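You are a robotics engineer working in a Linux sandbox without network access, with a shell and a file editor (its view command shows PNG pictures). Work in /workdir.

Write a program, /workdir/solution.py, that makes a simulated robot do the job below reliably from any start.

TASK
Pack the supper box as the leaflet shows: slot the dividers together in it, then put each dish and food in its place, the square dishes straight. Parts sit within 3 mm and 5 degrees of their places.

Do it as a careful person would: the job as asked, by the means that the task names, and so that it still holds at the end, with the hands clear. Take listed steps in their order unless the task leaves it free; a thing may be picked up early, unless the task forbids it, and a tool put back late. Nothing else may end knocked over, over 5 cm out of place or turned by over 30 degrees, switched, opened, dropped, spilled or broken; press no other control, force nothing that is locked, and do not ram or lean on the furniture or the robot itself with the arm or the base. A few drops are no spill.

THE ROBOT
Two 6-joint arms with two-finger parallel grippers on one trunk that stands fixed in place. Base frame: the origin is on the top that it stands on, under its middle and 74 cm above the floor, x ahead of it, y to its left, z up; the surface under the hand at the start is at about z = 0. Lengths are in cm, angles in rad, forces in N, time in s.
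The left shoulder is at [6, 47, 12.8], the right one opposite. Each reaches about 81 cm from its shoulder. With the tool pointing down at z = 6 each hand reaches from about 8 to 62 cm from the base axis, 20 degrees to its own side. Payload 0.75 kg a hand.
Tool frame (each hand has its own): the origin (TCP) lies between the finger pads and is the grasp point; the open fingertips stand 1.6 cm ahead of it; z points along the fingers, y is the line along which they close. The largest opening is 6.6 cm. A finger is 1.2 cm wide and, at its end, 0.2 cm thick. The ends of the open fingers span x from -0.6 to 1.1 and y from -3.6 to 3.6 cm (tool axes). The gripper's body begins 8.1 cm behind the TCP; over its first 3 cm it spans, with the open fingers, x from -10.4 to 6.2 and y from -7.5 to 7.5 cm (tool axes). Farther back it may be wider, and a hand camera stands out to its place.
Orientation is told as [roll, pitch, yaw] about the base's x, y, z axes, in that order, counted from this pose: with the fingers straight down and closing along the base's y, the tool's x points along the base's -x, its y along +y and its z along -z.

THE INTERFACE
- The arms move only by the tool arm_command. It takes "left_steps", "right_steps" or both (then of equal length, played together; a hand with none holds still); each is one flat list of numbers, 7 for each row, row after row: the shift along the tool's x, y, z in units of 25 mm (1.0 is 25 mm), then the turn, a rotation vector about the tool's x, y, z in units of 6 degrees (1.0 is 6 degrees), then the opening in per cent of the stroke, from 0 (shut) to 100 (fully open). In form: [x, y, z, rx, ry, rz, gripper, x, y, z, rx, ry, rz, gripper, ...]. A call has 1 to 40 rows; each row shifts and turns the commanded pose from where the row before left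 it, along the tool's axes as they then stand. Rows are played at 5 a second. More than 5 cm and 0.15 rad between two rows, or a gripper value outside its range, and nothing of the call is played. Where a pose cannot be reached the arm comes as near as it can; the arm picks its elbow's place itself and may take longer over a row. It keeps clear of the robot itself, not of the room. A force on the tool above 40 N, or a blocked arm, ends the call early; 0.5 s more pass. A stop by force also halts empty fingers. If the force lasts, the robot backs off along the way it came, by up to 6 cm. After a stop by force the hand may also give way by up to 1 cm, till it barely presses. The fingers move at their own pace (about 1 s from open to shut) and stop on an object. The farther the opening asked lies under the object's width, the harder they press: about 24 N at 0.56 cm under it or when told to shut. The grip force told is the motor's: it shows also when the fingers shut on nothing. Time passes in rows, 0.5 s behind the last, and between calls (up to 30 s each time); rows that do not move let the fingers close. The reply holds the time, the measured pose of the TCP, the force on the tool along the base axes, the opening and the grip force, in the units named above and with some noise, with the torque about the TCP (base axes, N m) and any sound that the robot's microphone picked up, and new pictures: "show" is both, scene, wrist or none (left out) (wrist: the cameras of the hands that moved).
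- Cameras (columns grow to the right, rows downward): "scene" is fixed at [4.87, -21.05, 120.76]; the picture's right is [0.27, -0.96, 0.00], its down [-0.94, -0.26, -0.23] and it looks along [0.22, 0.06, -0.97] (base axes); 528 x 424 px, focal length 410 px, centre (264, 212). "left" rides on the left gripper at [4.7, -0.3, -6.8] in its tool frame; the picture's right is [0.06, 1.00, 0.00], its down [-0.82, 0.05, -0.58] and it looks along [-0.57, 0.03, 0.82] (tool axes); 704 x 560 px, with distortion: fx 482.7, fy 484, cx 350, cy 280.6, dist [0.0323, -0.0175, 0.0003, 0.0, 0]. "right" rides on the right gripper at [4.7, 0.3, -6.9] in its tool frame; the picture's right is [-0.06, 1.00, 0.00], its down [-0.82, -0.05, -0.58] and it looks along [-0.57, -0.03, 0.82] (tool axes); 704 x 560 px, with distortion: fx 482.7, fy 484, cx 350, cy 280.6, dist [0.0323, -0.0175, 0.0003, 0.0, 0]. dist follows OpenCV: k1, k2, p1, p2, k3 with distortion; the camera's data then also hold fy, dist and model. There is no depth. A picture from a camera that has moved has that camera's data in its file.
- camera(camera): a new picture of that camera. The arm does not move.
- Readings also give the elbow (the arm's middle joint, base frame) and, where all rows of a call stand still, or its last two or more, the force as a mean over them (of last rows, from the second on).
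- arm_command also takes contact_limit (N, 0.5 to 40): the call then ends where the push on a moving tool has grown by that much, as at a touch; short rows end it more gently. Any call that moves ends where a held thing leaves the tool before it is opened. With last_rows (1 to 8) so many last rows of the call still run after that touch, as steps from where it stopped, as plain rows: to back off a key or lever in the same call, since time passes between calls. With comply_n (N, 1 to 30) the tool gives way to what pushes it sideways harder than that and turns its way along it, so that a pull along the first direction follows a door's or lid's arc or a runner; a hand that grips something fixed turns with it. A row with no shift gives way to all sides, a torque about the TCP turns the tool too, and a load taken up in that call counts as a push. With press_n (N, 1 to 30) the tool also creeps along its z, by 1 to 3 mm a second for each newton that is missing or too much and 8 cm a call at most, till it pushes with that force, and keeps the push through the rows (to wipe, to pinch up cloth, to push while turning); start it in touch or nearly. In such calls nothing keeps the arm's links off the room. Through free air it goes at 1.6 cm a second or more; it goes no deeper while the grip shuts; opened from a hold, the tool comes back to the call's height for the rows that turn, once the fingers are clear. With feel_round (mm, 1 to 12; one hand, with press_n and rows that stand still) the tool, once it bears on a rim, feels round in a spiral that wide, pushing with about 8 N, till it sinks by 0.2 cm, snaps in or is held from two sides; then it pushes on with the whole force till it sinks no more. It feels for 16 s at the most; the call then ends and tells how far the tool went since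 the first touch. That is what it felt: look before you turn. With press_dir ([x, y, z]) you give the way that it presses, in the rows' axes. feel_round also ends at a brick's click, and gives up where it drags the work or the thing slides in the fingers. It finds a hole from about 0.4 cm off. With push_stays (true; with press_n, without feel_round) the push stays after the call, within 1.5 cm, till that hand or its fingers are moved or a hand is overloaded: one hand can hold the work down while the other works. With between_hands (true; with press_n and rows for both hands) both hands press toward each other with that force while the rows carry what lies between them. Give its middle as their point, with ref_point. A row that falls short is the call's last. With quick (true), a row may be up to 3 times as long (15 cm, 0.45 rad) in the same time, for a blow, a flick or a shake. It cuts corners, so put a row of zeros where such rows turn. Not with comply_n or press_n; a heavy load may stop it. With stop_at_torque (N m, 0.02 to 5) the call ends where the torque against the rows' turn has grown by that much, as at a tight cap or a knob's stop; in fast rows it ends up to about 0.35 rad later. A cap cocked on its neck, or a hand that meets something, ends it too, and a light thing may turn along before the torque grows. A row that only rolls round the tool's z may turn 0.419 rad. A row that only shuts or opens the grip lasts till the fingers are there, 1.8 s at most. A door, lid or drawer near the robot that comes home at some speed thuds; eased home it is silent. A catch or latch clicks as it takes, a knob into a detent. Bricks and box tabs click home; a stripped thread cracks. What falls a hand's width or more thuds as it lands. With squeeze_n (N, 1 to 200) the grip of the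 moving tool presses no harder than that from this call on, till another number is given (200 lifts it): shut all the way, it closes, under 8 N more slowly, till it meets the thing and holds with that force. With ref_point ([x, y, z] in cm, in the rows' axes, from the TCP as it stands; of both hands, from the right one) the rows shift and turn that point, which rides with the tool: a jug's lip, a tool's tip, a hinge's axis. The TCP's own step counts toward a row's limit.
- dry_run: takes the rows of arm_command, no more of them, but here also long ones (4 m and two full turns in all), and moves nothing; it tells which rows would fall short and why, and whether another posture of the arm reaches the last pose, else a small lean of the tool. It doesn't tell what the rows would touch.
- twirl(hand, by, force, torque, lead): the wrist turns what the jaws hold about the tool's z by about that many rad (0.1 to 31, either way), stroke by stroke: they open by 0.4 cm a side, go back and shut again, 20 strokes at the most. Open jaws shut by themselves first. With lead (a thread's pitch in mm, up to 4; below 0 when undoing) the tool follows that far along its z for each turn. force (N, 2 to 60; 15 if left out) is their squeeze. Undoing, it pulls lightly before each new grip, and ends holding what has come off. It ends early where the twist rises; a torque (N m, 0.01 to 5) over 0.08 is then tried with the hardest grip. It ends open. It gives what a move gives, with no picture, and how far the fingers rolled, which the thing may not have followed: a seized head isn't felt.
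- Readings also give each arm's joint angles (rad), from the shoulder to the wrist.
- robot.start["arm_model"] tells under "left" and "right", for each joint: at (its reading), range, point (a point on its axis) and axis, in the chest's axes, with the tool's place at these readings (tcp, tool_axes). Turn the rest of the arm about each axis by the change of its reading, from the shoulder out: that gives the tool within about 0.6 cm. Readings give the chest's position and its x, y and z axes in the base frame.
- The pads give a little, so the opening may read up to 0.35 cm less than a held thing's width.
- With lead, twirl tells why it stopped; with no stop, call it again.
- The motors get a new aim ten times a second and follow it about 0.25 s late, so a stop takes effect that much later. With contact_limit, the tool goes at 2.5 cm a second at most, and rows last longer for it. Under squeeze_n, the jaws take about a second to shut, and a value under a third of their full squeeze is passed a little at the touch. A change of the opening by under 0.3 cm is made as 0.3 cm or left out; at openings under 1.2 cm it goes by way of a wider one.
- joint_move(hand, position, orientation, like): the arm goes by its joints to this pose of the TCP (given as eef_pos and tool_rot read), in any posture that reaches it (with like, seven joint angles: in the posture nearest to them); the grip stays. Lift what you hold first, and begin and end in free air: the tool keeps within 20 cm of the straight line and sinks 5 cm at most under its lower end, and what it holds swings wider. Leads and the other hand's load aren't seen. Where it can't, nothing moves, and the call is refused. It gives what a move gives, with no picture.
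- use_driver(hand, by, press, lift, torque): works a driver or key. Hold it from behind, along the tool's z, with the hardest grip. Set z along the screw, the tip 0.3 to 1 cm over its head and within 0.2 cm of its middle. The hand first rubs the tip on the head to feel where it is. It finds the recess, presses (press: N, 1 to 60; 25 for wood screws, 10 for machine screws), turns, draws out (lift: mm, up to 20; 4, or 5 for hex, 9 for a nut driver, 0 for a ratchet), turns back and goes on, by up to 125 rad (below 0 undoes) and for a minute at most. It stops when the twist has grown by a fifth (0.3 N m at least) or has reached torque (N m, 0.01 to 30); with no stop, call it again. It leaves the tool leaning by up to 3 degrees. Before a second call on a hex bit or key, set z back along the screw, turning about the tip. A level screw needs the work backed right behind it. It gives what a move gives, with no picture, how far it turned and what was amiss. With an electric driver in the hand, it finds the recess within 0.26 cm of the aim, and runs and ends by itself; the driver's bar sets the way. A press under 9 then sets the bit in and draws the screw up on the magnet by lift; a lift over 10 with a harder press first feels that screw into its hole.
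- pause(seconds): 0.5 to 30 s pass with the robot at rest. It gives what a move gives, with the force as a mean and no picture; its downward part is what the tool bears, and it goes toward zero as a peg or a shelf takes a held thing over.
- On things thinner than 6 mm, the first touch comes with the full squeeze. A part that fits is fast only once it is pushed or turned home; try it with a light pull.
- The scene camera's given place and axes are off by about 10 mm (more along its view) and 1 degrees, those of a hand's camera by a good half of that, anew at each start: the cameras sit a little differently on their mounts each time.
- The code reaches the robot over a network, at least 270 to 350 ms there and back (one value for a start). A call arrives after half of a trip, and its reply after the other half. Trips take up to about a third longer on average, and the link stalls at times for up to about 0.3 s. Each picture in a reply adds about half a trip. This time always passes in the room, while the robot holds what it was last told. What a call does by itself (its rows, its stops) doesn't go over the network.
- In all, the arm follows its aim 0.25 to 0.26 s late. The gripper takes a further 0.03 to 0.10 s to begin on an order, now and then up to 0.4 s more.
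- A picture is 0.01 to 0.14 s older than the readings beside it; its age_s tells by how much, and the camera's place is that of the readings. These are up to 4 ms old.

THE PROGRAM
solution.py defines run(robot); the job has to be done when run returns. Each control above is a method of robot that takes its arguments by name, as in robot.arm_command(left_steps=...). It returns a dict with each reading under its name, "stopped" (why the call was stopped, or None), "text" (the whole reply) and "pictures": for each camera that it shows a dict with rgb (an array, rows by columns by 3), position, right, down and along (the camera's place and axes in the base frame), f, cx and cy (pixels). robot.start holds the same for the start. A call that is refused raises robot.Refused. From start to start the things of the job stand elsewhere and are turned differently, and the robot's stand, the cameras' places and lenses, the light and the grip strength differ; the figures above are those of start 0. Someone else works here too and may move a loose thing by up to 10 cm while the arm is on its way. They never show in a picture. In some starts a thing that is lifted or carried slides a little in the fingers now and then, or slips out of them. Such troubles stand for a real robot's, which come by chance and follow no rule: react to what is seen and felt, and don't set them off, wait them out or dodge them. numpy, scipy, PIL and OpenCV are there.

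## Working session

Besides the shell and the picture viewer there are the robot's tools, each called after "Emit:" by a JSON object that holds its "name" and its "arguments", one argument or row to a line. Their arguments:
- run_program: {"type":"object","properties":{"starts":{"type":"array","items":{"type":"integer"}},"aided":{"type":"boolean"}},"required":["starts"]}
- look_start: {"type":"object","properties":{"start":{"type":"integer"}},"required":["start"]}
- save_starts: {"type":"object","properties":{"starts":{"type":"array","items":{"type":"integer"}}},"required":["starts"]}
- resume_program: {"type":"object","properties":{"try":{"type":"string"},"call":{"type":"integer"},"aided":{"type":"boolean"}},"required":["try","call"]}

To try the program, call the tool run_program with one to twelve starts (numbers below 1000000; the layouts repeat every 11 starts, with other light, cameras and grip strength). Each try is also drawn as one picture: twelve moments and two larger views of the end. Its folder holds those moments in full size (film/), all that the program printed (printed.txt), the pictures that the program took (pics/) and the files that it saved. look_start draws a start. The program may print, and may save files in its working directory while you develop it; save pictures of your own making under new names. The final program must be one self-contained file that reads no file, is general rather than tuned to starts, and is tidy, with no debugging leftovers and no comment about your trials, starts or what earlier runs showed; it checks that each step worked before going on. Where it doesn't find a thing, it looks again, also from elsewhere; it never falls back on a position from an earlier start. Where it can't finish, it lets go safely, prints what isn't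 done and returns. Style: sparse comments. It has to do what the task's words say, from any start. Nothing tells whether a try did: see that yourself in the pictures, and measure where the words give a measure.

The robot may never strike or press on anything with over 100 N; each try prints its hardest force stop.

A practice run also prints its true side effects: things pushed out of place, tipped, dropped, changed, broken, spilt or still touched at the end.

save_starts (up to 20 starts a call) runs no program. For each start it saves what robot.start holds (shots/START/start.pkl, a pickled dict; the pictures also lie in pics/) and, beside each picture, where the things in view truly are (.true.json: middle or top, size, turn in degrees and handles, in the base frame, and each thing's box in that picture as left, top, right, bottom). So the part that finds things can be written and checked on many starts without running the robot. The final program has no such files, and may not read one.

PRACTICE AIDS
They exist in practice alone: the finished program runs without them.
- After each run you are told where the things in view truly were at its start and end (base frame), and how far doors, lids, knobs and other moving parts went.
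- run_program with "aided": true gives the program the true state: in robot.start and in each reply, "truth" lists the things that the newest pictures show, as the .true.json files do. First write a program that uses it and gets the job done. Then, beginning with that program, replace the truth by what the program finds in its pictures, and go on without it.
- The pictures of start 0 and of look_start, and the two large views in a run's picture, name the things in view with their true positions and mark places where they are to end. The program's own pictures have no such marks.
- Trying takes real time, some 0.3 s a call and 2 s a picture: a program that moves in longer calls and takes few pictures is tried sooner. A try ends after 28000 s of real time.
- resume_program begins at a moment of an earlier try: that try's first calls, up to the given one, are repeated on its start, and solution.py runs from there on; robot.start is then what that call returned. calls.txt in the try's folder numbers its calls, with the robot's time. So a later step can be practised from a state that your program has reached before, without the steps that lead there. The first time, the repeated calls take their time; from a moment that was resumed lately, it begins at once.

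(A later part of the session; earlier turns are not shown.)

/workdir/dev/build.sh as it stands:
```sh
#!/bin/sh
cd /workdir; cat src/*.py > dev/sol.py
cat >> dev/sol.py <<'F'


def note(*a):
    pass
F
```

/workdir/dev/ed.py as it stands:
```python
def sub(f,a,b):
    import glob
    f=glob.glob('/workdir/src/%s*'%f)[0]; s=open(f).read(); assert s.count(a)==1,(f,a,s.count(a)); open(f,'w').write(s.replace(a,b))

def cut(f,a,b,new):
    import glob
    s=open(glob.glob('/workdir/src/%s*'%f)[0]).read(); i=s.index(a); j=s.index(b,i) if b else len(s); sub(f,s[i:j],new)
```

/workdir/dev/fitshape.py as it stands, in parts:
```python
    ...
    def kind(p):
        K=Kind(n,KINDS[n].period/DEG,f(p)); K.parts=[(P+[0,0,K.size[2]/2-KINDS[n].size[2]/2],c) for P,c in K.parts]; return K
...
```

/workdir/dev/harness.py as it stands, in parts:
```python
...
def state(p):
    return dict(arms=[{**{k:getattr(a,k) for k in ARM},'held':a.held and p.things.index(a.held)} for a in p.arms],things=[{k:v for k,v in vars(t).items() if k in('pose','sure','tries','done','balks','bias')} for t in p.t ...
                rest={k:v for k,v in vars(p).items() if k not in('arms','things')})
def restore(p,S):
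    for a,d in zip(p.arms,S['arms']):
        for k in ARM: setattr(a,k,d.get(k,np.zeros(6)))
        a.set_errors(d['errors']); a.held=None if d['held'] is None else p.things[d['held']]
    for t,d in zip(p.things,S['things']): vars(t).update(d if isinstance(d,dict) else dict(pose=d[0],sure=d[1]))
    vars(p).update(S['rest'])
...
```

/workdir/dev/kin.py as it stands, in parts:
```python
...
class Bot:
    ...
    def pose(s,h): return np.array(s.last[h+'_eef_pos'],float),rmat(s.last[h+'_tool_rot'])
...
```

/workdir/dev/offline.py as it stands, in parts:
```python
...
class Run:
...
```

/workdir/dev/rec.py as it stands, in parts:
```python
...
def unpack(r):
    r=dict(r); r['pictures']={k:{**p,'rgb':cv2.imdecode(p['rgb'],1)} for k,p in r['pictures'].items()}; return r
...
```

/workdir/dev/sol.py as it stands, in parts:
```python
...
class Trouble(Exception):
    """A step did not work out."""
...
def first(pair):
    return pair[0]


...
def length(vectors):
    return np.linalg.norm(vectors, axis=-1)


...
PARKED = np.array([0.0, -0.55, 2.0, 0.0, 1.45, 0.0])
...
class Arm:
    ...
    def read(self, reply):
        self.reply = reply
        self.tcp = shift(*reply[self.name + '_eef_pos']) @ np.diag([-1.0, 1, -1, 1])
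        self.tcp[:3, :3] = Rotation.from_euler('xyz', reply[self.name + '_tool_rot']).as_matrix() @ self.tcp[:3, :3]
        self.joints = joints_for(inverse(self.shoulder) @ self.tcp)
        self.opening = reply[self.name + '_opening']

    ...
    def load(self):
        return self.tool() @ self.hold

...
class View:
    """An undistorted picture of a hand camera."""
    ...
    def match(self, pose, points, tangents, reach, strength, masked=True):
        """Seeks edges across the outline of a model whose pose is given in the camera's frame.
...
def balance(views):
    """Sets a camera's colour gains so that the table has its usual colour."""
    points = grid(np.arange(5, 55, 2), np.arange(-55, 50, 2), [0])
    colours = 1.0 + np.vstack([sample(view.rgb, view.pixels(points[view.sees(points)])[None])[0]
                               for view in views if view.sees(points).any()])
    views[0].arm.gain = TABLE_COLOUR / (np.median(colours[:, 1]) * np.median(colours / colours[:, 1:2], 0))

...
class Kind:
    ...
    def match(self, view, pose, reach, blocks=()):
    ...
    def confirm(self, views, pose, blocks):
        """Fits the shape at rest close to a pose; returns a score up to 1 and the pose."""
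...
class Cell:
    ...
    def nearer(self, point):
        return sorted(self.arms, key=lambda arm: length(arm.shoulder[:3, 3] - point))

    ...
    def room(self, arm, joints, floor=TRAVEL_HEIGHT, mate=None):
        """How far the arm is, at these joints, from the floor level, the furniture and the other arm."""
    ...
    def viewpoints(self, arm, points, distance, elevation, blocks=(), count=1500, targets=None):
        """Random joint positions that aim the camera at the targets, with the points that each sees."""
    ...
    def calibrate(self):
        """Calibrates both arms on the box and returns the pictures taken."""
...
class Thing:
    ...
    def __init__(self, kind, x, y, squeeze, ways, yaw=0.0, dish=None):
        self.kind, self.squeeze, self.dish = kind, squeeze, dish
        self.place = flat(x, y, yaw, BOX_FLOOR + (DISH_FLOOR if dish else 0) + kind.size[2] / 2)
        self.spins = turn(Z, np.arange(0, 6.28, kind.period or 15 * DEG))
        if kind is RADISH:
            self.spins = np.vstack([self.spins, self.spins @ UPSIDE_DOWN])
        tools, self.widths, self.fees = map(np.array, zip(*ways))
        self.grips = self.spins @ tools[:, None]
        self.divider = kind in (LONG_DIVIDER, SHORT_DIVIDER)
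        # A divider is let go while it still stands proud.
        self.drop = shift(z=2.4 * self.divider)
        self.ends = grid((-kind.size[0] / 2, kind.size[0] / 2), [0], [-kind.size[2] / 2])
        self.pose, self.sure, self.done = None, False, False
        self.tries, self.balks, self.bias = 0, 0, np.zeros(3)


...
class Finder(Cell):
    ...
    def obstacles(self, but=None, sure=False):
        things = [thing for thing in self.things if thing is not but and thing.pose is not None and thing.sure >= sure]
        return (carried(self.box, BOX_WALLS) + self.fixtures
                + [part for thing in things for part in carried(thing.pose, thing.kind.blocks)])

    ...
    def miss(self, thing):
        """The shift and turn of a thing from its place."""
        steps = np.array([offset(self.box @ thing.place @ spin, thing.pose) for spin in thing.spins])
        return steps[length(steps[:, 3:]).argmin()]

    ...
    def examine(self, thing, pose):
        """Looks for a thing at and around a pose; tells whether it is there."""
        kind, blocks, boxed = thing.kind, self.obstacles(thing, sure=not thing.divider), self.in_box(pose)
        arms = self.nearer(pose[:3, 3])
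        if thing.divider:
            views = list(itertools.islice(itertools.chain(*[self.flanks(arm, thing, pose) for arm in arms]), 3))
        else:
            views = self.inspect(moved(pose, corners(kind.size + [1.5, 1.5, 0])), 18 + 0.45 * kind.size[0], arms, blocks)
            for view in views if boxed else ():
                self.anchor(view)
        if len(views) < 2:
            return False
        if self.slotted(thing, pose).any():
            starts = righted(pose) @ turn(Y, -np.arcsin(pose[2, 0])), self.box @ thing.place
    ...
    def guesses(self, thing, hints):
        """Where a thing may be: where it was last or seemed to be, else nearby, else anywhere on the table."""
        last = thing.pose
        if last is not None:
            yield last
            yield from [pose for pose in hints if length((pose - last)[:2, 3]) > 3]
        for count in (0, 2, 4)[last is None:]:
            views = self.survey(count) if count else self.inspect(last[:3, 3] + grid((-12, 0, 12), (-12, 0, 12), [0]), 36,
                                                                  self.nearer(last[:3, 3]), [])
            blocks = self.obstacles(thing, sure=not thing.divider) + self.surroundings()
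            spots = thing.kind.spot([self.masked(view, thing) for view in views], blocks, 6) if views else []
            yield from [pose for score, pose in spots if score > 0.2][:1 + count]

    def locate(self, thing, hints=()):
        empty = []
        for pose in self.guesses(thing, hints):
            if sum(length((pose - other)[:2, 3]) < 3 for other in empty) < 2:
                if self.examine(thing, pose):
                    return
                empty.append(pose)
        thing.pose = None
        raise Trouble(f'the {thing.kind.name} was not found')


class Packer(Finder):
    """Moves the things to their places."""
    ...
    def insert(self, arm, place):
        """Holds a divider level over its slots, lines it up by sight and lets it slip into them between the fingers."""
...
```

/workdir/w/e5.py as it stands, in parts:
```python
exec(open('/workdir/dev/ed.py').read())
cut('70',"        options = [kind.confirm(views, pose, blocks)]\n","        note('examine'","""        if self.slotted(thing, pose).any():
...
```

```bash
cd /workdir; python3 - <<'E'
exec(open('/workdir/dev/ed.py').read())
sub('70',"        self.tries, self.balks, self.bias = 0, 0, np.zeros(3)\n","        self.tries, self.balks, self.searches, self.bias = 0, 0, 0, np.zeros(3)\n")
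sub('70',"""        arms = self.nearer(pose[:3, 3])
        if thing.divider:
            views = list(""","""        # After a fruitless search the other camera looks first.
        arms = self.nearer(pose[:3, 3])[::(-1) ** thing.searches]
        if thing.divider:
            views = list(""")
sub('70',"""        \"\"\"Where a thing may be: where it was last or seemed to be, else nearby, else anywhere on the table.\"\"\"""","""        \"\"\"Where a thing may be: where it was last, seemed to be or was put, else nearby, else anywhere on the table.\"\"\"""")
sub('70',"""            yield from [pose for pose in hints if length((pose - last)[:2, 3]) > 3]
""","""            yield from [pose for pose in hints if length((pose - last)[:2, 3]) > 3]
        elif thing.tries:
            yield self.box @ thing.place
""")
sub('70',"""        thing.pose = None
        raise Trouble(f'the {thing.kind.name} was not found')""","""        thing.pose, thing.searches = None, thing.searches + 1
        raise Trouble(f'the {thing.kind.name} was not found')""")
E
sed -i "s/'balks','bias')/'balks','bias','searches')/" dev/harness.py; sh dev/build.sh
cat > w/r141b.py <<'E'
import sys; sys.path.insert(0,"/workdir/dev")
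from offline import *
R=Run('065_start141'); R.calibrate(); p=R.p
for t in p.things[:9]: t.pose=p.box@t.place; t.sure=True; t.done=True
t=p.things[8]; t.pose=None; t.tries=1; t.searches=1; t.done=False
def inspect(points,distance,arms,blocks):
    print('arms',[a.name for a in arms],'can look',[(lambda j,c,s:int(((s.mean(1)>.9)&(p.room(a,j,mate=PARKED)>.5)).sum()))(*p.viewpoints(a,points,(distance,distance+8),(60,90),blocks+p.furniture)) for a in arms])
    return [R.view(n) for n in (762,764)]
p.inspect=inspect; p.locate(t); print(t.sure,p.miss(t))
E
python3 w/r141b.py | tail -2
cat > w/bright.py <<'E'
"""stock-taking on logged pictures with the right camera brightened"""
import sys,glob,pickle; sys.path.insert(0,'/workdir/dev')
import sol; from sol import *
import harness; from rec import load,unpack
np.set_printoptions(precision=2,suppress=True,linewidth=220)
import re
for d in sorted(glob.glob('/workdir/runs/060_*'))[int(sys.argv[1]):6:2]:
    L=load(d+'/rec.pkl'); r=type('R',(),{})(); r.start=pickle.load(open(d+'/start.pkl','rb'))
    c0=min(int(f.split('/')[-1][:-4]) for f in glob.glob(d+'/ck/*.pkl'))
    for level_g in (0,190,208):
        p=Packer(r); harness.restore(p,pickle.load(open(d+'/ck/%d.pkl'%c0,'rb')))
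        def view(k):
            rep=unpack(L[k][2]); arm=p.arms['right' in rep['pictures']]; arm.read(rep); f=level_g*g0[arm.name]/.733 if level_g else 1
            return View(arm,np.uint8(np.clip(rep['pictures'][arm.name]['rgb']*f,0,255)))
        g0={a.name:a.gain[1] for a in p.arms}; P=[k for k in range(1,c0+1) if L[k][2]['pictures']]
        V=[view(k) for k in P[:26]]
        for a in p.arms: balance([v for v in V if v.arm is a])
        out=[]
        for l in open(d+'/log.txt'):
            m=re.match(r'(\d+) \S+ \S+ examine ([a-z ]+) (\S+) <',l)
            if not m or int(m.group(1))>c0: continue
            t=[t for t in p.things if t.kind.name==m.group(2)][0]
            W=[view(k) for k in [k for k in P if k<=int(m.group(1))][-2:]]
            out.append('%s %.2f'%(t.kind.name[:5],t.kind.confirm(W,t.pose,p.obstacles(t))[0]))
        print(d[-3:],level_g,'clip %.2f'%np.mean([(v.rgb[:250,:,0]>252).mean() for v in V]),*out)
E
(OMP_NUM_THREADS=1 python3 w/bright.py 0 > w/s0.txt 2>&1 & OMP_NUM_THREADS=1 python3 w/bright.py 1 > w/s1.txt 2>&1; wait); cat w/s0.txt w/s1.txt
```

```text
arms ['right', 'left'] can look [242, 567]
True [ 0.25  0.29  0.03 -0.   -0.02 -0.05]
118 0 clip 0.00 green 0.75 white 0.92 blue  0.89 omele 0.98 salmo 0.99 radis 0.93 bean  0.96 soy p 0.83 rice  0.83
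118 190 clip 0.59 green 0.76 white 0.81 blue  0.91 omele 0.69 salmo 0.11 radis 0.04 bean  0.96 soy p 0.86 rice  0.81
118 208 clip 0.65 green 0.76 white 0.66 blue  0.90 omele 0.70 salmo 0.11 radis 0.20 bean  0.97 soy p 0.59 rice  0.80
120 0 clip 0.03 green 0.78 white 0.86 blue  0.81 omele 0.89 salmo 1.00 radis 0.95 bean  0.94 soy p 0.69 rice  0.92
120 190 clip 0.55 green 0.82 white 0.79 blue  0.84 omele 0.98 salmo 0.02 radis 0.32 bean  0.51 soy p 0.57 rice  0.89
120 208 clip 0.64 green 0.83 white 0.75 blue  0.80 omele 0.98 salmo 0.00 radis 0.26 bean  0.94 soy p 0.37 rice  0.85
122 0 clip 0.00 green 0.83 white 0.93 blue  0.79 omele 1.00 salmo 1.00 radis 0.98 bean  0.98 soy p 0.82 rice  0.93
122 190 clip 0.64 green 0.81 white 0.89 blue  0.84 omele 0.90 salmo 0.21 radis 0.13 bean  0.39 soy p 0.62 rice  0.92
122 208 clip 0.68 green 0.74 white 0.85 blue  0.81 omele 0.90 salmo 0.09 radis 0.16 bean  0.98 soy p 0.41 rice  0.89
119 0 clip 0.01 green 0.83 white 0.93 blue  0.80 omele 0.99 salmo 0.99 radis 0.94 bean  0.94 soy p 0.82 rice  0.85
119 190 clip 0.62 green 0.87 white 0.95 blue  0.75 omele 0.98 salmo 0.07 radis 0.17 bean  0.50 soy p 0.67 rice  0.84
119 208 clip 0.67 green 0.82 white 0.93 blue  0.74 omele 0.96 salmo 0.05 radis 0.28 bean  0.49 soy p 0.53 rice  0.84
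121 0 clip 0.02 green 0.69 white 0.82 blue  0.88 omele 0.99 salmo 0.94 radis 0.87 bean  0.96 soy p 0.72 rice  0.84
121 190 clip 0.59 green 0.75 white 0.79 blue  0.94 omele 0.75 salmo 0.25 radis 0.08 bean  0.40 soy p 0.46 rice  0.82
121 208 clip 0.66 green 0.62 white 0.57 blue  0.88 omele 0.77 salmo 0.36 radis 0.09 bean  0.58 soy p 0.38 rice  0.81
123 0 clip 0.00 green 0.74 white 0.91 blue  0.88 omele 0.95 salmo 0.99 radis 0.89 bean  0.94 soy p 0.81 rice  0.89
123 190 clip 0.59 green 0.67 white 0.89 blue  0.92 omele 0.93 salmo 0.49 radis 0.06 bean  0.80 soy p 0.65 rice  0.88
123 208 clip 0.65 green 0.68 white 0.74 blue  0.88 omele 0.84 salmo 0.32 radis 0.07 bean  0.86 soy p 0.61 rice  0.82
```

```bash
cd /workdir; ls; ls w | tail -30; cmp solution.py w/solution_065.py && echo same; diff -r src w/src_065; wc -l solution.py; cat dev/final.sh
```

```text
__pycache__
dev
pics
runs
shots
solution.py
src
start0
w
t14data.py
t15.py
t16.py
t17.py
t18.py
t19.py
t2.py
t20.py
t3.py
t4.py
t5.py
t6.py
t6data.py
t7.py
t8.py
t9.py
tplan.py
tplan2.py
up
up_res.pkl
up_res2.pkl
up_res3.pkl
v1.jpg
v1.png
v_a.py
v_b.py
watch_33.pkl
watch_39.pkl
z1.py
zoom.py
same
diff -r src/70_job.py w/src_065/70_job.py
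27c27
<         self.tries, self.balks, self.searches, self.bias = 0, 0, 0, np.zeros(3)
---
>         self.tries, self.balks, self.bias = 0, 0, np.zeros(3)
262,263c262
<         # After a fruitless search the other camera looks first.
<         arms = self.nearer(pose[:3, 3])[::(-1) ** thing.searches]
---
>         arms = self.nearer(pose[:3, 3])
292c291
<         """Where a thing may be: where it was last, seemed to be or was put, else nearby, else anywhere on the table."""
---
>         """Where a thing may be: where it was last or seemed to be, else nearby, else anywhere on the table."""
297,298d295
<         elif thing.tries:
<             yield self.box @ thing.place
313c310
<         thing.pose, thing.searches = None, thing.searches + 1
---
>         thing.pose = None
1972 solution.py
#!/bin/sh
cd /workdir; cat src/*.py | grep -vE '^\s*note\(' > solution.py; python3 -m py_compile solution.py && grep -c '' solution.py; grep -n 'note' solution.py
```

```bash
cd /workdir; cat src/10_geometry.py src/20_arm.py src/30_view.py
```

```text
"""Packs the supper box: dividers, then dishes, then foods, as the leaflet shows.

Each arm first calibrates its joints and its camera on the rim of the box. Things are then
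found by colour, located by fitting their outlines, and checked after they are put down.
Lengths are in cm, angles in rad, poses are 4 x 4 matrices; the table top is z = 0.
"""
import functools
import itertools
from dataclasses import dataclass

import cv2
import numpy as np
from scipy.spatial.transform import Rotation

DEG = np.pi / 180
X, Y, Z = range(3)


class Trouble(Exception):
    """A step did not work out."""


# A picture that shows nothing of what is sought can leave a fit without data.
MISHAPS = Trouble, ValueError, IndexError, cv2.error


# ---------------------------------------------------------------- geometry

def first(pair):
    return pair[0]


def shift(x=0.0, y=0.0, z=0.0):
    pose = np.eye(4)
    pose[:3, 3] = x, y, z
    return pose


def turn(axis, angle):
    """Rotation about a coordinate axis, for one angle or an array of them."""
    i, j = (axis + 1) % 3, (axis + 2) % 3
    pose = np.zeros(np.shape(angle) + (4, 4))
    pose[..., axis, axis] = pose[..., 3, 3] = 1
    pose[..., i, i] = pose[..., j, j] = np.cos(angle)
    pose[..., j, i] = np.sin(angle)
    pose[..., i, j] = -pose[..., j, i]
    return pose


def motion(step):
    """The pose of a shift and a rotation vector."""
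    pose = shift(*step[:3])
    pose[:3, :3] = cv2.Rodrigues(np.array(step[3:], float))[0]
    return pose


def jumbled(poses, spread, random):
    """The poses, each shifted and turned at random along its own axes."""
    steps = random.normal(size=(len(poses), 6)) * spread
    poses = poses @ turn(Z, steps[:, 5]) @ turn(Y, steps[:, 4]) @ turn(X, steps[:, 3])
    poses[:, :3, 3] = moved(poses, steps[:, None, :3])[:, 0]
    return poses


def inverse(pose):
    return np.linalg.inv(pose)


def offset(start, end):
    """The shift and rotation vector that lead from start to end, in the axes of start."""
    step = inverse(start) @ end
    return np.r_[step[:3, 3], Rotation.from_matrix(step[:3, :3]).as_rotvec()]


def moved(pose, points):
    return points @ np.swapaxes(pose[..., :3, :3], -1, -2) + pose[..., None, :3, 3]


def flat(x, y, yaw, z=0.0):
    return shift(x, y, z) @ turn(Z, yaw)


def heading(pose):
    return np.arctan2(pose[1, 0], pose[0, 0])


def level(pose):
    return flat(*pose[:2, 3], heading(pose))


def righted(pose):
    return flat(*pose[:2, 3], heading(pose), pose[2, 3])


def lean(pose):
    return np.arccos(np.clip(pose[2, 2], -1, 1))


def length(vectors):
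    return np.linalg.norm(vectors, axis=-1)


def unit(vectors):
    return vectors / np.maximum(length(vectors), 1e-9)[..., None]


def grid(*axes):
    return np.array(list(itertools.product(*axes)), float)


def corners(size):
    return grid(*[(-s / 2, s / 2) for s in size])


def carried(pose, blocks):
    return [(pose @ at, half) for at, half in blocks]


def block(x, y, z, *half):
    """A box from its middle and three half sizes, or an upright cylinder from a radius and a half height."""
    return shift(x, y, z), np.array(half, float)


def distance_to(blocks, centres, radii=0.0):
    """The least distance of each set of balls from the blocks."""
    least = np.full(centres.shape[:-2], np.inf)
    for pose, half in blocks:
        local = np.abs(moved(inverse(pose), centres))
        beyond = (local if len(half) == 3 else np.stack([length(local[..., :2]), local[..., 2]], -1)) - half
        least = np.minimum(least, (length(np.maximum(beyond, 0)) + np.minimum(beyond.max(-1), 0) - radii).min(-1))
    return least


def blocked(blocks, eyes, points):
    """For each eye and point, whether a block lies between them."""
    hit = np.zeros(np.broadcast_shapes(eyes.shape, points.shape)[:-1], bool)
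    for pose, half in blocks:
        half = half if len(half) == 3 else half[[0, 0, 1]] * [0.9, 0.9, 1]
        start, end = moved(inverse(pose), eyes), moved(inverse(pose), points)
        times = (np.array([-half, half]).reshape(2, *[1] * hit.ndim, 3) - start) / (end - start + 1e-9)
        hit |= np.maximum(times.min(0).max(-1), 0) < np.minimum(times.max(0).min(-1), 0.99)
    return hit


def robust_fit(misses, start, spread, tolerance, rounds=5):
    """Gauss-Newton with Cauchy weights and a prior of the given widths about zero."""
    values = np.array(start, float)
    for _ in range(rounds):
        errors = misses(values)
        slopes = np.array([misses(values + step) - errors for step in np.diag(spread) * 1e-4]) * 1e4
        weighted = slopes / (tolerance ** 2 + errors ** 2)
        values -= spread * np.linalg.solve(weighted @ slopes.T + np.eye(len(values)),
                                           weighted @ errors + values / spread)
    return values


# ---------------------------------------------------------------- arm

# The tool frame used here has its origin between the fingertips.
TIP = shift(0.36, 0, 1.55)
UPPER_ARM, FOREARM, WRIST = (5.96, 0, 30.0), 30.0, 19.97
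JOINT_LOW = np.array([-2.9, -1.3, 0.6, -1.6, 0.25, -2.95])
JOINT_HIGH = np.array([2.9, 1.16, 2.75, 1.6, 2.1, 2.95])
SWING = np.array([0.5, 1.8, -2.0, 0.9, 0.9, 0.7]) * DEG
WIDEST_BAND = np.array([0.07, 1.5, 0.45, 0.1, 0.1, 0.05]) * DEG
STIFFNESS = np.array([200, 230, 230, 90, 115, 40]) * 100  # N cm per rad
ROW_UNITS = np.array([2.5] * 3 + [6 * DEG] * 3)
FULL_OPENING = 6.6
PARKED = np.array([0.0, -0.55, 2.0, 0.0, 1.45, 0.0])

# One finger as cross-sections: z, least and most x, inner and outer y from the pad.
FINGER = np.array([[0.0, -0.51, 0.5, 0.0, 0.17], [-5.2, -2.37, 1.52, 0.51, 2.47],
                   [-6.0, -2.7, 2.2, 0.58, 2.6], [-7.2, -3.15, 2.55, 0.65, 2.7]])
# Rail, camera, motor and bracket of the gripper as balls: x, y, z, radius.
GRIPPER = np.array([(-0.4, y, -11.8, 2.6) for y in np.linspace(-5.8, 5.8, 5)]
                   + [(-0.4, y, -8.8, 2.2) for y in (-4.4, -2, 2, 4.4)]
                   + [(4.8, 0, -9.4, 1.4), (2.6, 0, -10.2, 1.2), (-9.8, 0, -11.9, 1.4), (-8.2, 0, -14.6, 3.2),
                      (-4.5, 0, -15.5, 2.2), (-0.4, 0, -15.5, 3.4), (-0.4, 0, -19, 3.6), (-0.4, 0, -22, 4.2)])
# The robot keeps its hand, taken as wide open, out of these zones under the shoulder.
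KEEP_OUT = [block(0, 0, -12.8, 11.3, 9.3), block(0, 0, -12.8, 6.2, 15)]


def links(joints):
    """Upper arm, forearm and TCP as seen from the shoulder."""
    q = np.moveaxis(joints, -1, 0)
    upper = turn(Z, q[0]) @ turn(Y, q[1])
    fore = upper @ shift(*UPPER_ARM) @ turn(Y, q[2])
    tcp = fore @ shift(z=FOREARM) @ turn(Z, q[3]) @ turn(Y, q[4]) @ turn(Z, q[5]) @ shift(z=WRIST)
    return upper, fore, tcp


def joints_for(tcp):
    wrist = tcp[..., :3, 3] - WRIST * tcp[..., :3, 2]
    upper, crook = np.hypot(UPPER_ARM[0], UPPER_ARM[2]), np.arctan2(UPPER_ARM[0], UPPER_ARM[2])
    bend = np.arccos(np.clip((length(wrist) ** 2 - upper ** 2 - FOREARM ** 2) / (2 * upper * FOREARM), -1, 1))
    waist = np.arctan2(wrist[..., 1], wrist[..., 0])
    shoulder = (np.arctan2(length(wrist[..., :2]), wrist[..., 2]) - crook
                - np.arctan2(FOREARM * np.sin(bend), upper + FOREARM * np.cos(bend)))
    rest = turn(Y, -shoulder - bend - crook) @ turn(Z, -waist) @ tcp
    return np.stack([waist, shoulder, bend + crook, np.arctan2(rest[..., 1, 2], rest[..., 0, 2]),
                     np.arccos(np.clip(rest[..., 2, 2], -1, 1)), np.arctan2(rest[..., 2, 1], -rest[..., 2, 0])], -1)


def outreach(joints):
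    """How far the wrist is from the waist's axis."""
    shoulder, elbow = joints[..., 1], joints[..., 2]
    return UPPER_ARM[0] * np.cos(shoulder) + UPPER_ARM[2] * np.sin(shoulder) + FOREARM * np.sin(shoulder + elbow)


def within_limits(joints):
    return ((joints > JOINT_LOW) & (joints < JOINT_HIGH)).all(-1) & (outreach(joints) > 8)


def stiffness(joints):
    """A cost that grows toward the ends of the joints' ranges."""
    return np.exp(np.minimum(np.abs(joints - (JOINT_LOW + JOINT_HIGH) / 2) - (JOINT_HIGH - JOINT_LOW) / 2, 1) / 0.15).sum(-1)


def paced(start, end, pace):
    """Joint positions on the way to end, one for each row of at most pace cm."""
    steps = np.diff(links(np.linspace(start, end, 21))[2], axis=0) * 20
    rows = max(length(steps[:, :3, 3]).max() / pace, length(steps[:, :3, :3].reshape(20, 9)).max() / 0.195)
    return list(np.linspace(start, end, int(rows) + 2)[1:])


def bearing(joints):
    """How far the aim must lead the joints for each newton with which the hand is to push down."""
    return (links(joints)[2] - links(joints + 1e-5 * np.eye(6))[2])[:, 2, 3] / 1e-5 / STIFFNESS


def pointing(yaw, tilt=0.0):
    """Fingers down, then tipped about their closing axis toward the heading yaw."""
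    return turn(Z, yaw) @ turn(Y, np.pi - tilt)


def finger_points(opening, sides, depths, across=2):
    x0, x1, y0, y1 = (np.interp(depths, -FINGER[:, 0], column) for column in FINGER.T[1:])
    return np.vstack([np.c_[x, side * (opening / 2 + y), -np.asarray(depths)]
                      for side in sides for x in np.linspace(x0, x1, across) for y in (y0, y1)])


def hand_balls(opening, fine=False):
    depths = np.r_[np.linspace(0, 4, 11), 5.2, 7.2] if fine else np.linspace(0, 7.2, 7)
    points = finger_points(opening, (1, -1), depths, 2 + fine)
    return np.vstack([points, GRIPPER[:, :3]]), np.r_[np.zeros(len(points)), GRIPPER[:, 3]]


def reserve(joints):
    points, radii = hand_balls(FULL_OPENING)
    return distance_to(KEEP_OUT, moved(links(joints)[2] @ TIP, points), radii)


class Arm:
    """One arm with its camera. Its joints have friction, so each is led beyond its goal."""

    def __init__(self, robot, name):
        self.robot, self.name = robot, name
        self.shoulder = shift(6, 47 if name == 'left' else -47, 12.8)
        self.read(robot.start)
        picture = robot.start['pictures'][name]
        camera = shift(*picture['position'])
        camera[:3, :3] = Rotation.from_matrix(np.c_[picture['right'], picture['down'], picture['along']]).as_matrix()
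        self.given_mount = inverse(self.tcp @ TIP) @ camera
        self.lens = np.array([[picture['f'], 0, picture['cx']], [0, picture['fy'], picture['cy']], [0, 0, 1]])
        self.size = picture['rgb'].shape[1::-1]
        self.undistortion = cv2.initUndistortRectifyMap(self.lens, np.array(picture['dist'], float), None,
                                                        self.lens, self.size, cv2.CV_32FC1)
        self.set_errors(np.zeros(18))
        self.aim, self.sag, self.band, self.way = self.tcp, np.zeros(6), np.zeros(6), np.zeros(6)
        self.jaws = self.opening
        self.held, self.hold, self.width = None, None, None
        self.gain = np.full(3, 1 / 150)

    def set_errors(self, errors):
        """Joint zeros, the stand and the camera mount, six numbers each."""
        self.errors = errors
        self.base = self.shoulder @ motion(errors[6:12])
        self.mount = motion(errors[12:]) @ self.given_mount

    def read(self, reply):
        self.reply = reply
        self.tcp = shift(*reply[self.name + '_eef_pos']) @ np.diag([-1.0, 1, -1, 1])
        self.tcp[:3, :3] = Rotation.from_euler('xyz', reply[self.name + '_tool_rot']).as_matrix() @ self.tcp[:3, :3]
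        self.joints = joints_for(inverse(self.shoulder) @ self.tcp)
        self.opening = reply[self.name + '_opening']

    def tool(self, joints=None):
        """Where the fingertips truly are at these readings."""
        return self.base @ links((self.joints if joints is None else joints) + self.errors[:6])[2] @ TIP

    def load(self):
        return self.tool() @ self.hold

    def solve(self, tool):
        return joints_for(inverse(self.base) @ tool @ inverse(TIP)) - self.errors[:6]

    def balls(self, joints=None):
        """Centres and radii of balls that cover the load, the hand, the forearm and the upper arm."""
        upper, fore, tcp = (self.base @ link
                            for link in links((self.joints if joints is None else joints) + self.errors[:6]))
        along, (hand, radii) = np.linspace(0.15, 1, 6)[:, None], hand_balls(self.opening)
        load = moved(self.hold, self.held.kind.hull) if self.held else np.zeros((0, 3))
        centres = np.concatenate([moved(tcp @ TIP, np.vstack([load, hand])),
                                  moved(fore, along * [0, 0, FOREARM]), moved(upper, along * UPPER_ARM)], -2)
        return centres, np.r_[np.zeros(len(load)), radii, np.full(12, 4.5)]

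    def play(self, aims, **options):
        """Sends joint aims as rows."""
        for k in range(0, len(aims), 40):
            aim, steps = self.aim, []
            for joints in aims[k:k + 40]:
                row = np.round(offset(aim, self.shoulder @ links(joints)[2]) / ROW_UNITS, 4)
                aim = aim @ motion(row * ROW_UNITS)
                steps += [*row.tolist(), round(float(np.clip(self.jaws / FULL_OPENING, 0, 1)) * 100, 1)]
            try:
                self.read(self.robot.arm_command(**{self.name + '_steps': steps}, **options))
            except self.robot.Refused as refusal:
                raise Trouble(f'a move of the {self.name} arm was refused ({refusal})') from refusal
            self.aim = aim
            if self.reply['stopped'] or 'out of reach' in self.reply['text']:
                self.aim, self.way = self.tcp, np.zeros(6)
                raise Trouble(f'the {self.name} arm was stopped ({self.reply["stopped"] or "out of reach"})')

    def aimed(self):
        return joints_for(inverse(self.shoulder) @ self.aim)

    def follow(self, path, pace=3.5, learn=0.0):
        """Goes through the joint positions of path at pace cm a row."""
        aims, here = [self.aimed()], self.joints
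        for goal in path:
            way = np.where(np.abs(goal - here) > 0.03 * DEG, np.sign(goal - here), self.way)
            lead = self.sag + way * self.band
            if (way != self.way).any():
                aims += paced(aims[-1], here + lead, 3.5)
            aims += paced(aims[-1], goal + lead, pace)
            here, self.way = goal, way
        self.play(aims[1:])
        self.sag = np.clip(self.sag + learn * (here - self.joints), -3 * DEG, 3 * DEG)

    def swing(self):
        """Moves the joints slowly to and fro, which shows the middle and the width of their dead bands here."""
        middle, leads = self.joints + self.sag, []
        for way in (1, -1):
            self.play(np.linspace(self.aimed(), middle + way * SWING, 8)[1:])
            leads.append(self.aimed() - self.joints)
        self.sag, self.way = np.mean(leads, 0), -np.sign(SWING)
        self.band = np.minimum(np.abs(leads[0] - leads[1]) / 2, WIDEST_BAND)
        note('swing', self.name, self.sag / DEG, self.band / DEG)

    def line(self, start, end):
        step = offset(start, end)
        parts = int(max(length(step[:3]) / 1.5, length(step[3:]) / 0.1)) + 1
        return self.solve(np.array([start @ motion(step * k / parts) for k in range(1, parts + 1)]))

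    def slide(self, *tools, pace=1.2, learn=0.7):
        """Goes through the tool poses on straight lines."""
        path = np.vstack([self.line(*pair) for pair in zip((self.tool(),) + tools, tools)])
        if np.abs(np.diff(np.vstack([self.joints, path]), axis=0)).max() > 0.6:
            raise Trouble(f'the {self.name} arm has no straight way')
        self.follow(path, pace, learn)

    def nudge(self, tool, tries=1):
        """Shifts the aim by what the hand lacks to tool, which leaves the friction in the joints as it is."""
        for _ in range(tries):
            step = (self.shoulder @ links(self.solve(tool))[2] - self.tcp)[:3, 3]
            if length(step) < 0.15:
                break
            rows = int(length(step) / 0.5) + 1
            aims = np.array([shift(*step * k / rows) @ self.aim for k in range(1, rows + 1)])
            self.play(joints_for(inverse(self.shoulder) @ aims))

    def trim(self, pose, hold, points, slack):
        """Brings the points of a thing at hold in the hand within slack of their places at pose, in free air.

        The wrist moves in uneven steps, so this takes some tries. The shoulder, which sticks most, is left out."""
        def misses(joints):
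            return ((moved(inverse(pose) @ self.tool(joints) @ hold, points) - points) / slack).reshape(*joints.shape[:-1], -1)

        ease = np.array([1, 0, 0.3, 1, 1, 1]) * 0.5 * DEG
        for k in range(30):
            errors = misses(self.joints)
            note('trim', k, errors.reshape(-1, 3) * slack)
            if np.abs(errors).max() < 1 + k / 40:
                return True
            if np.abs(errors.reshape(-1, 3) * slack).max() > 1:
                raise Trouble(f'the load of the {self.name} arm is out of line')
            slopes = (misses(self.joints + 0.01 * np.diag(ease)) - errors) * 100
            step = -0.6 * ease * np.linalg.solve(slopes @ slopes.T + np.eye(6), slopes @ errors)
            self.play([self.aimed() + step] * 2)
        return False

    def settle(self, pose, hold, points, slack, way=(0, 0, -1)):
        """Comes along a way until the points of a thing at hold in the hand are within slack of their places at pose."""
        tool = pose @ inverse(hold)
        for k in range(6):
            self.slide(shift(*np.multiply(way, -0.6)) @ tool, tool, pace=0.4, learn=0.6)
            miss = moved(inverse(pose) @ self.tool() @ hold, points) - points
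            note('settle', self.name, k, np.abs(miss).max(0))
            if (np.abs(miss) < np.multiply(slack, 1 + k / 6)).all():
                break

    def press(self, lowest, most):
        """Pushes straight down, with up to most newtons, till the fingertips are at lowest or sink no more."""
        start, force = self.tool(), 6
        while force <= most and self.tool()[2, 3] > lowest and self.reply[self.name + '_ft_force'][2] < 29:
            height = self.tool()[2, 3]
            joints = self.solve(shift(z=height - 0.25 - start[2, 3]) @ start)
            self.play(np.linspace(self.aimed(), joints + self.sag + force * bearing(joints), 4)[1:])
            force += 4 * (height - self.tool()[2, 3] < 0.15)
            note('press', force, (self.tool() - start)[:3, 3], self.reply[self.name + '_ft_force'])

    def relax(self):
        """Aims at the middle of the dead bands, where the joints neither push nor creep."""
        self.play(paced(self.aimed(), self.joints + self.sag, 0.5))
        self.way = np.zeros(6)

    def set_jaws(self, opening, squeeze=200):
        """Sets the jaws and waits till they stand still."""
        self.jaws, before = opening, np.inf
        while abs(self.opening - before) > 0.15:
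            before = self.opening
            self.play([self.aimed()] * 2, squeeze_n=squeeze)

    def picture(self):
        self.play([self.aimed()], show='wrist')
        return View(self, self.reply['pictures'][self.name]['rgb'])


# ---------------------------------------------------------------- pictures

BRIGHTER, LESS_RED, REDDER = np.full(3, 1 / 3), np.array([-1.0, 1, 0]), np.array([0.7, 0, 0])
MAP_CELL = 0.5
MAP = np.dstack(np.meshgrid(np.arange(-3, 73, MAP_CELL), np.arange(-74, 54, MAP_CELL), [0]))


@functools.lru_cache(60)
def tint(view, colour):
    """How well each pixel fits a range of hue, saturation, value and chroma, from 0 to 1."""
    smooth = cv2.GaussianBlur(view.rgb * np.float32(view.arm.gain), (0, 0), 1.2)
    hue, saturation, value = cv2.split(cv2.cvtColor(smooth, cv2.COLOR_RGB2HSV))
    fit, channels = 1, ((hue + 60) % 360 - 60, saturation, value, saturation * value)
    for channel, (low, high), soft in zip(channels, colour, (3, 0.08, 0.2, 0.12)):
        fit = fit * np.clip(0.5 + np.minimum(channel - low, high - channel) / soft, 0, 1)
    return fit


def project(lens, points):
    return points[..., :2] / np.maximum(points[..., 2:], 0.3) * lens.diagonal()[:2] + lens[:2, 2]


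def sample(image, pixels):
    if not pixels.size:
        return np.zeros(pixels.shape[:2] + image.shape[2:])
    pixels = pixels.astype(np.float32)
    return cv2.remap(image, pixels[..., 0], pixels[..., 1], cv2.INTER_LINEAR, borderMode=cv2.BORDER_REPLICATE)


def fill(mask, pixels, value=1):
    cv2.fillConvexPoly(mask, cv2.convexHull(np.clip(np.round(pixels), -9999, 9999).astype(np.int32)), value)


def draw_fingers(mask, lens, tool, opening):
    """Marks the fingers of a gripper whose tool frame is given in the camera's frame."""
    for side, depths in itertools.product((1, -1), ((0, 5.2), (5.2, 7.2))):
        fill(mask, project(lens, moved(tool, finger_points(opening, [side], depths))))


def finger_mask(arm, opening, margin):
    mask = np.zeros(arm.size[::-1], np.uint8)
    draw_fingers(mask, arm.lens, inverse(arm.mount), opening)
    mask[[0, -1]] = mask[:, [0, -1]] = 1
    return cv2.dilate(mask, np.ones((2 * margin + 1,) * 2, np.uint8))


def marked(mask, pixels):
    column, row = np.moveaxis(np.clip(pixels, 0, np.array(mask.shape[::-1]) - 1).astype(int), -1, 0)
    return mask[row, column] > 0


def view_weight(rays):
    """Higher for rays to a camera that is near and overhead."""
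    return 40 * np.maximum(rays[..., 2], 0) / (rays ** 2).sum(-1) * np.minimum(40 / length(rays), 1)


def peak(values):
    """Where each row is highest, between its samples, and how high."""
    rows, best = np.arange(len(values)), values[:, 1:-1].argmax(1) + 1
    before, top, after = (values[rows, best + k] for k in (-1, 0, 1))
    return best + np.clip((before - after) / np.minimum(2 * (before - 2 * top + after), -1e-9), -0.5, 0.5), top


def strokes(segments, spacing):
    """Points and directions along segments (start, end, colour weights of the edge)."""
    points, tangents, weights = [], [], []
    for start, end, weight in segments:
        run = np.subtract(end, start)
        count = int(length(run) / spacing) + 1
        points.append(start + (np.arange(count)[:, None] + 0.5) / count * run)
        tangents.append(np.tile(unit(run), (count, 1)))
        weights.append(np.tile(weight, (count, 1)))
    return np.vstack(points), np.vstack(tangents), np.vstack(weights)


@dataclass
class Matches:
    """Points of a model and the edges found for them in a picture."""
    lens: np.ndarray
    points: np.ndarray
    pixels: np.ndarray
    normals: np.ndarray
    sought: int

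    def misses(self, pose):
        return ((project(self.lens, moved(pose, self.points)) - self.pixels) * self.normals).sum(1)


class View:
    """An undistorted picture of a hand camera."""

    def __init__(self, arm, rgb):
        self.arm, self.joints, self.opening, self.lens = arm, arm.joints, arm.opening, arm.lens
        self.rgb = cv2.remap(rgb, *arm.undistortion, cv2.INTER_CUBIC, borderMode=cv2.BORDER_REPLICATE)
        self.correction, self.mate = np.eye(4), None
        self.hide()

    @property
    def camera(self):
        return self.correction @ self.arm.tool(self.joints) @ self.arm.mount

    def hide(self, other=None):
        """Masks the camera's own fingers and, if the other arm is given, both arms; mate is that arm's joints."""
        self.hidden = finger_mask(self.arm, self.opening, 6)
        if other:
            back, mask = inverse(self.camera), np.zeros_like(self.hidden)
            draw_fingers(mask, self.lens, back @ other.tool(self.mate), other.opening)
            centres, radii = (np.concatenate([theirs, own[-12:]])
                              for theirs, own in zip(other.balls(self.mate), self.arm.balls(self.joints)))
            for centre, radius in zip(moved(back, centres), radii):
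                if radius and centre[2] > radius:
                    fill(mask, project(self.lens, centre + corners([1.7 * radius] * 3)))
            self.hidden |= cv2.dilate(mask, np.ones((9, 9), np.uint8))

    def cover(self, blocks):
        for pose, half in blocks:
            mask = np.zeros_like(self.hidden)
            fill(mask, self.pixels(moved(pose, corners(2 * half))))
            self.hidden |= cv2.dilate(mask, np.ones((5, 5), np.uint8))

    def pixels(self, points):
        return project(self.lens, moved(inverse(self.camera), points))

    def sees(self, points):
        return ~marked(self.hidden, self.pixels(points)) & (moved(inverse(self.camera), points)[..., 2] > 3)

    def weight(self, points):
        return view_weight(self.camera[:3, 3] - points)

    def from_above(self, image, height):
        """The image laid on a level plane, and where that plane is seen."""
        points = MAP + [0, 0, height]
        seen = self.sees(points)
        return sample(np.float32(image), self.pixels(points)) * seen, seen

    def match(self, pose, points, tangents, reach, strength, masked=True):
        """Seeks edges across the outline of a model whose pose is given in the camera's frame.

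        strength rates the places on lines that run outward across it; an edge rates over 1."""
        pixels = project(self.lens, moved(pose, points))
        along = unit(project(self.lens, moved(pose, points + 0.01 * tangents)) - pixels)
        normals = along[:, ::-1] * [1, -1]
        lines = pixels[:, None] + np.arange(-reach - 1.5, reach + 1.6, 0.5)[:, None] * normals[:, None]
        colours = np.mean([sample(self.rgb, lines + k * along[:, None]) for k in (-1.5, -0.5, 0.5, 1.5)], 0)
        rating = strength(lines, colours)
        sought = (moved(pose, points)[:, 2] > 2) & (pixels > 5).all(1) & (pixels < np.subtract(self.arm.size, 6)).all(1)
        if masked:
            rating[marked(self.hidden, lines[:, 2:-2])] = 0
            sought &= ~marked(self.hidden, pixels)
        place, top = peak(rating)
        good = sought & (top > 1)
        found = pixels + (place[:, None] / 2 - reach - 0.5) * normals
        return Matches(self.lens, points[good], found[good], normals[good], sought.sum())

    def match_segments(self, pose, segments, spacing, reach, blocks=(), masked=True):
        """Matches straight edges (start, end, the colour weights that rise across it)."""
        outline = strokes(segments, spacing)
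        points, tangents, weights = (part[~blocked(blocks, inverse(pose)[None, :3, 3], outline[0])] for part in outline)

        def strength(_, colours):
            signal = ((102 * (colours / 255) ** 2.2 if reach <= 6 else colours / 8) * weights[:, None]).sum(2)
            return signal[:, 4:] - signal[:, :-4]

        return self.match(pose, points, tangents, reach, strength, masked)


def refine(pose, spread, reaches, eyes, seek, play=0.0, frame=np.eye(4)):
    """Fits a pose to edges. eyes are (view, camera pose), spread the prior's widths along the axes of frame.

    Each camera may be off by play. Returns the pose, the share of the sought points that lie
    on an edge, and the matches."""
    spread = np.maximum(np.r_[spread, np.tile([play, play, 2 * play], len(eyes) * (play > 0))], 1e-5)
    backs, values = [inverse(camera) for _, camera in eyes], np.zeros(len(spread))
    centre = shift(*(pose - frame)[:3, 3]) @ frame
    attitude = inverse(centre) @ pose

    def seen(v):
        trial = centre @ motion(v[:6]) @ attitude
        return [shift(*v[6 + 3 * k:9 + 3 * k]) @ back @ trial for k, back in enumerate(backs)]

    def misses(v):
        return np.concatenate([m.misses(at) for m, at in zip(matches, seen(v))])

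    for reach in reaches:
        matches = [seek(view, at, reach) for (view, _), at in zip(eyes, seen(values))]
        values = robust_fit(misses, values, spread, max(reach / 4, 0.8), 4)
    share = (np.abs(misses(values)) < 1.4).sum() / max(sum(m.sought for m in matches), 20)
    return centre @ motion(values[:6]) @ attitude, share, matches


def rectangles(chart, size, rim, steps, count):
    """The level poses at which a rectangle is most filled, and its surround least, in a chart."""
    radius = int((length(np.array(size)) / 2 + rim) / MAP_CELL)
    points = np.dstack(np.meshgrid(*[np.arange(-radius, radius + 1) * MAP_CELL] * 2))
    scores = []
    for yaw in np.arange(steps) * np.pi / steps:
        beyond = (np.abs(points @ turn(Z, yaw)[:2, :2]) - np.array(size) / 2).max(2)
        inside, around = beyond < 0, (beyond > rim / 3) & (beyond < rim)
        kernel = np.float32(inside / inside.sum() - around / around.sum())
        scores.append(cv2.filter2D(np.float32(chart), -1, kernel, borderType=cv2.BORDER_CONSTANT))
    best, poses = np.max(scores, 0), []
    for _ in range(count):
        row, column = np.unravel_index(best.argmax(), best.shape)
        poses.append(flat(*MAP[row, column, :2], np.argmax([score[row, column] for score in scores]) * np.pi / steps))
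        best[(np.abs(moved(inverse(poses[-1]), MAP)[..., :2]) < np.array(size) / 2 + rim).all(2)] = -9
    return poses
```

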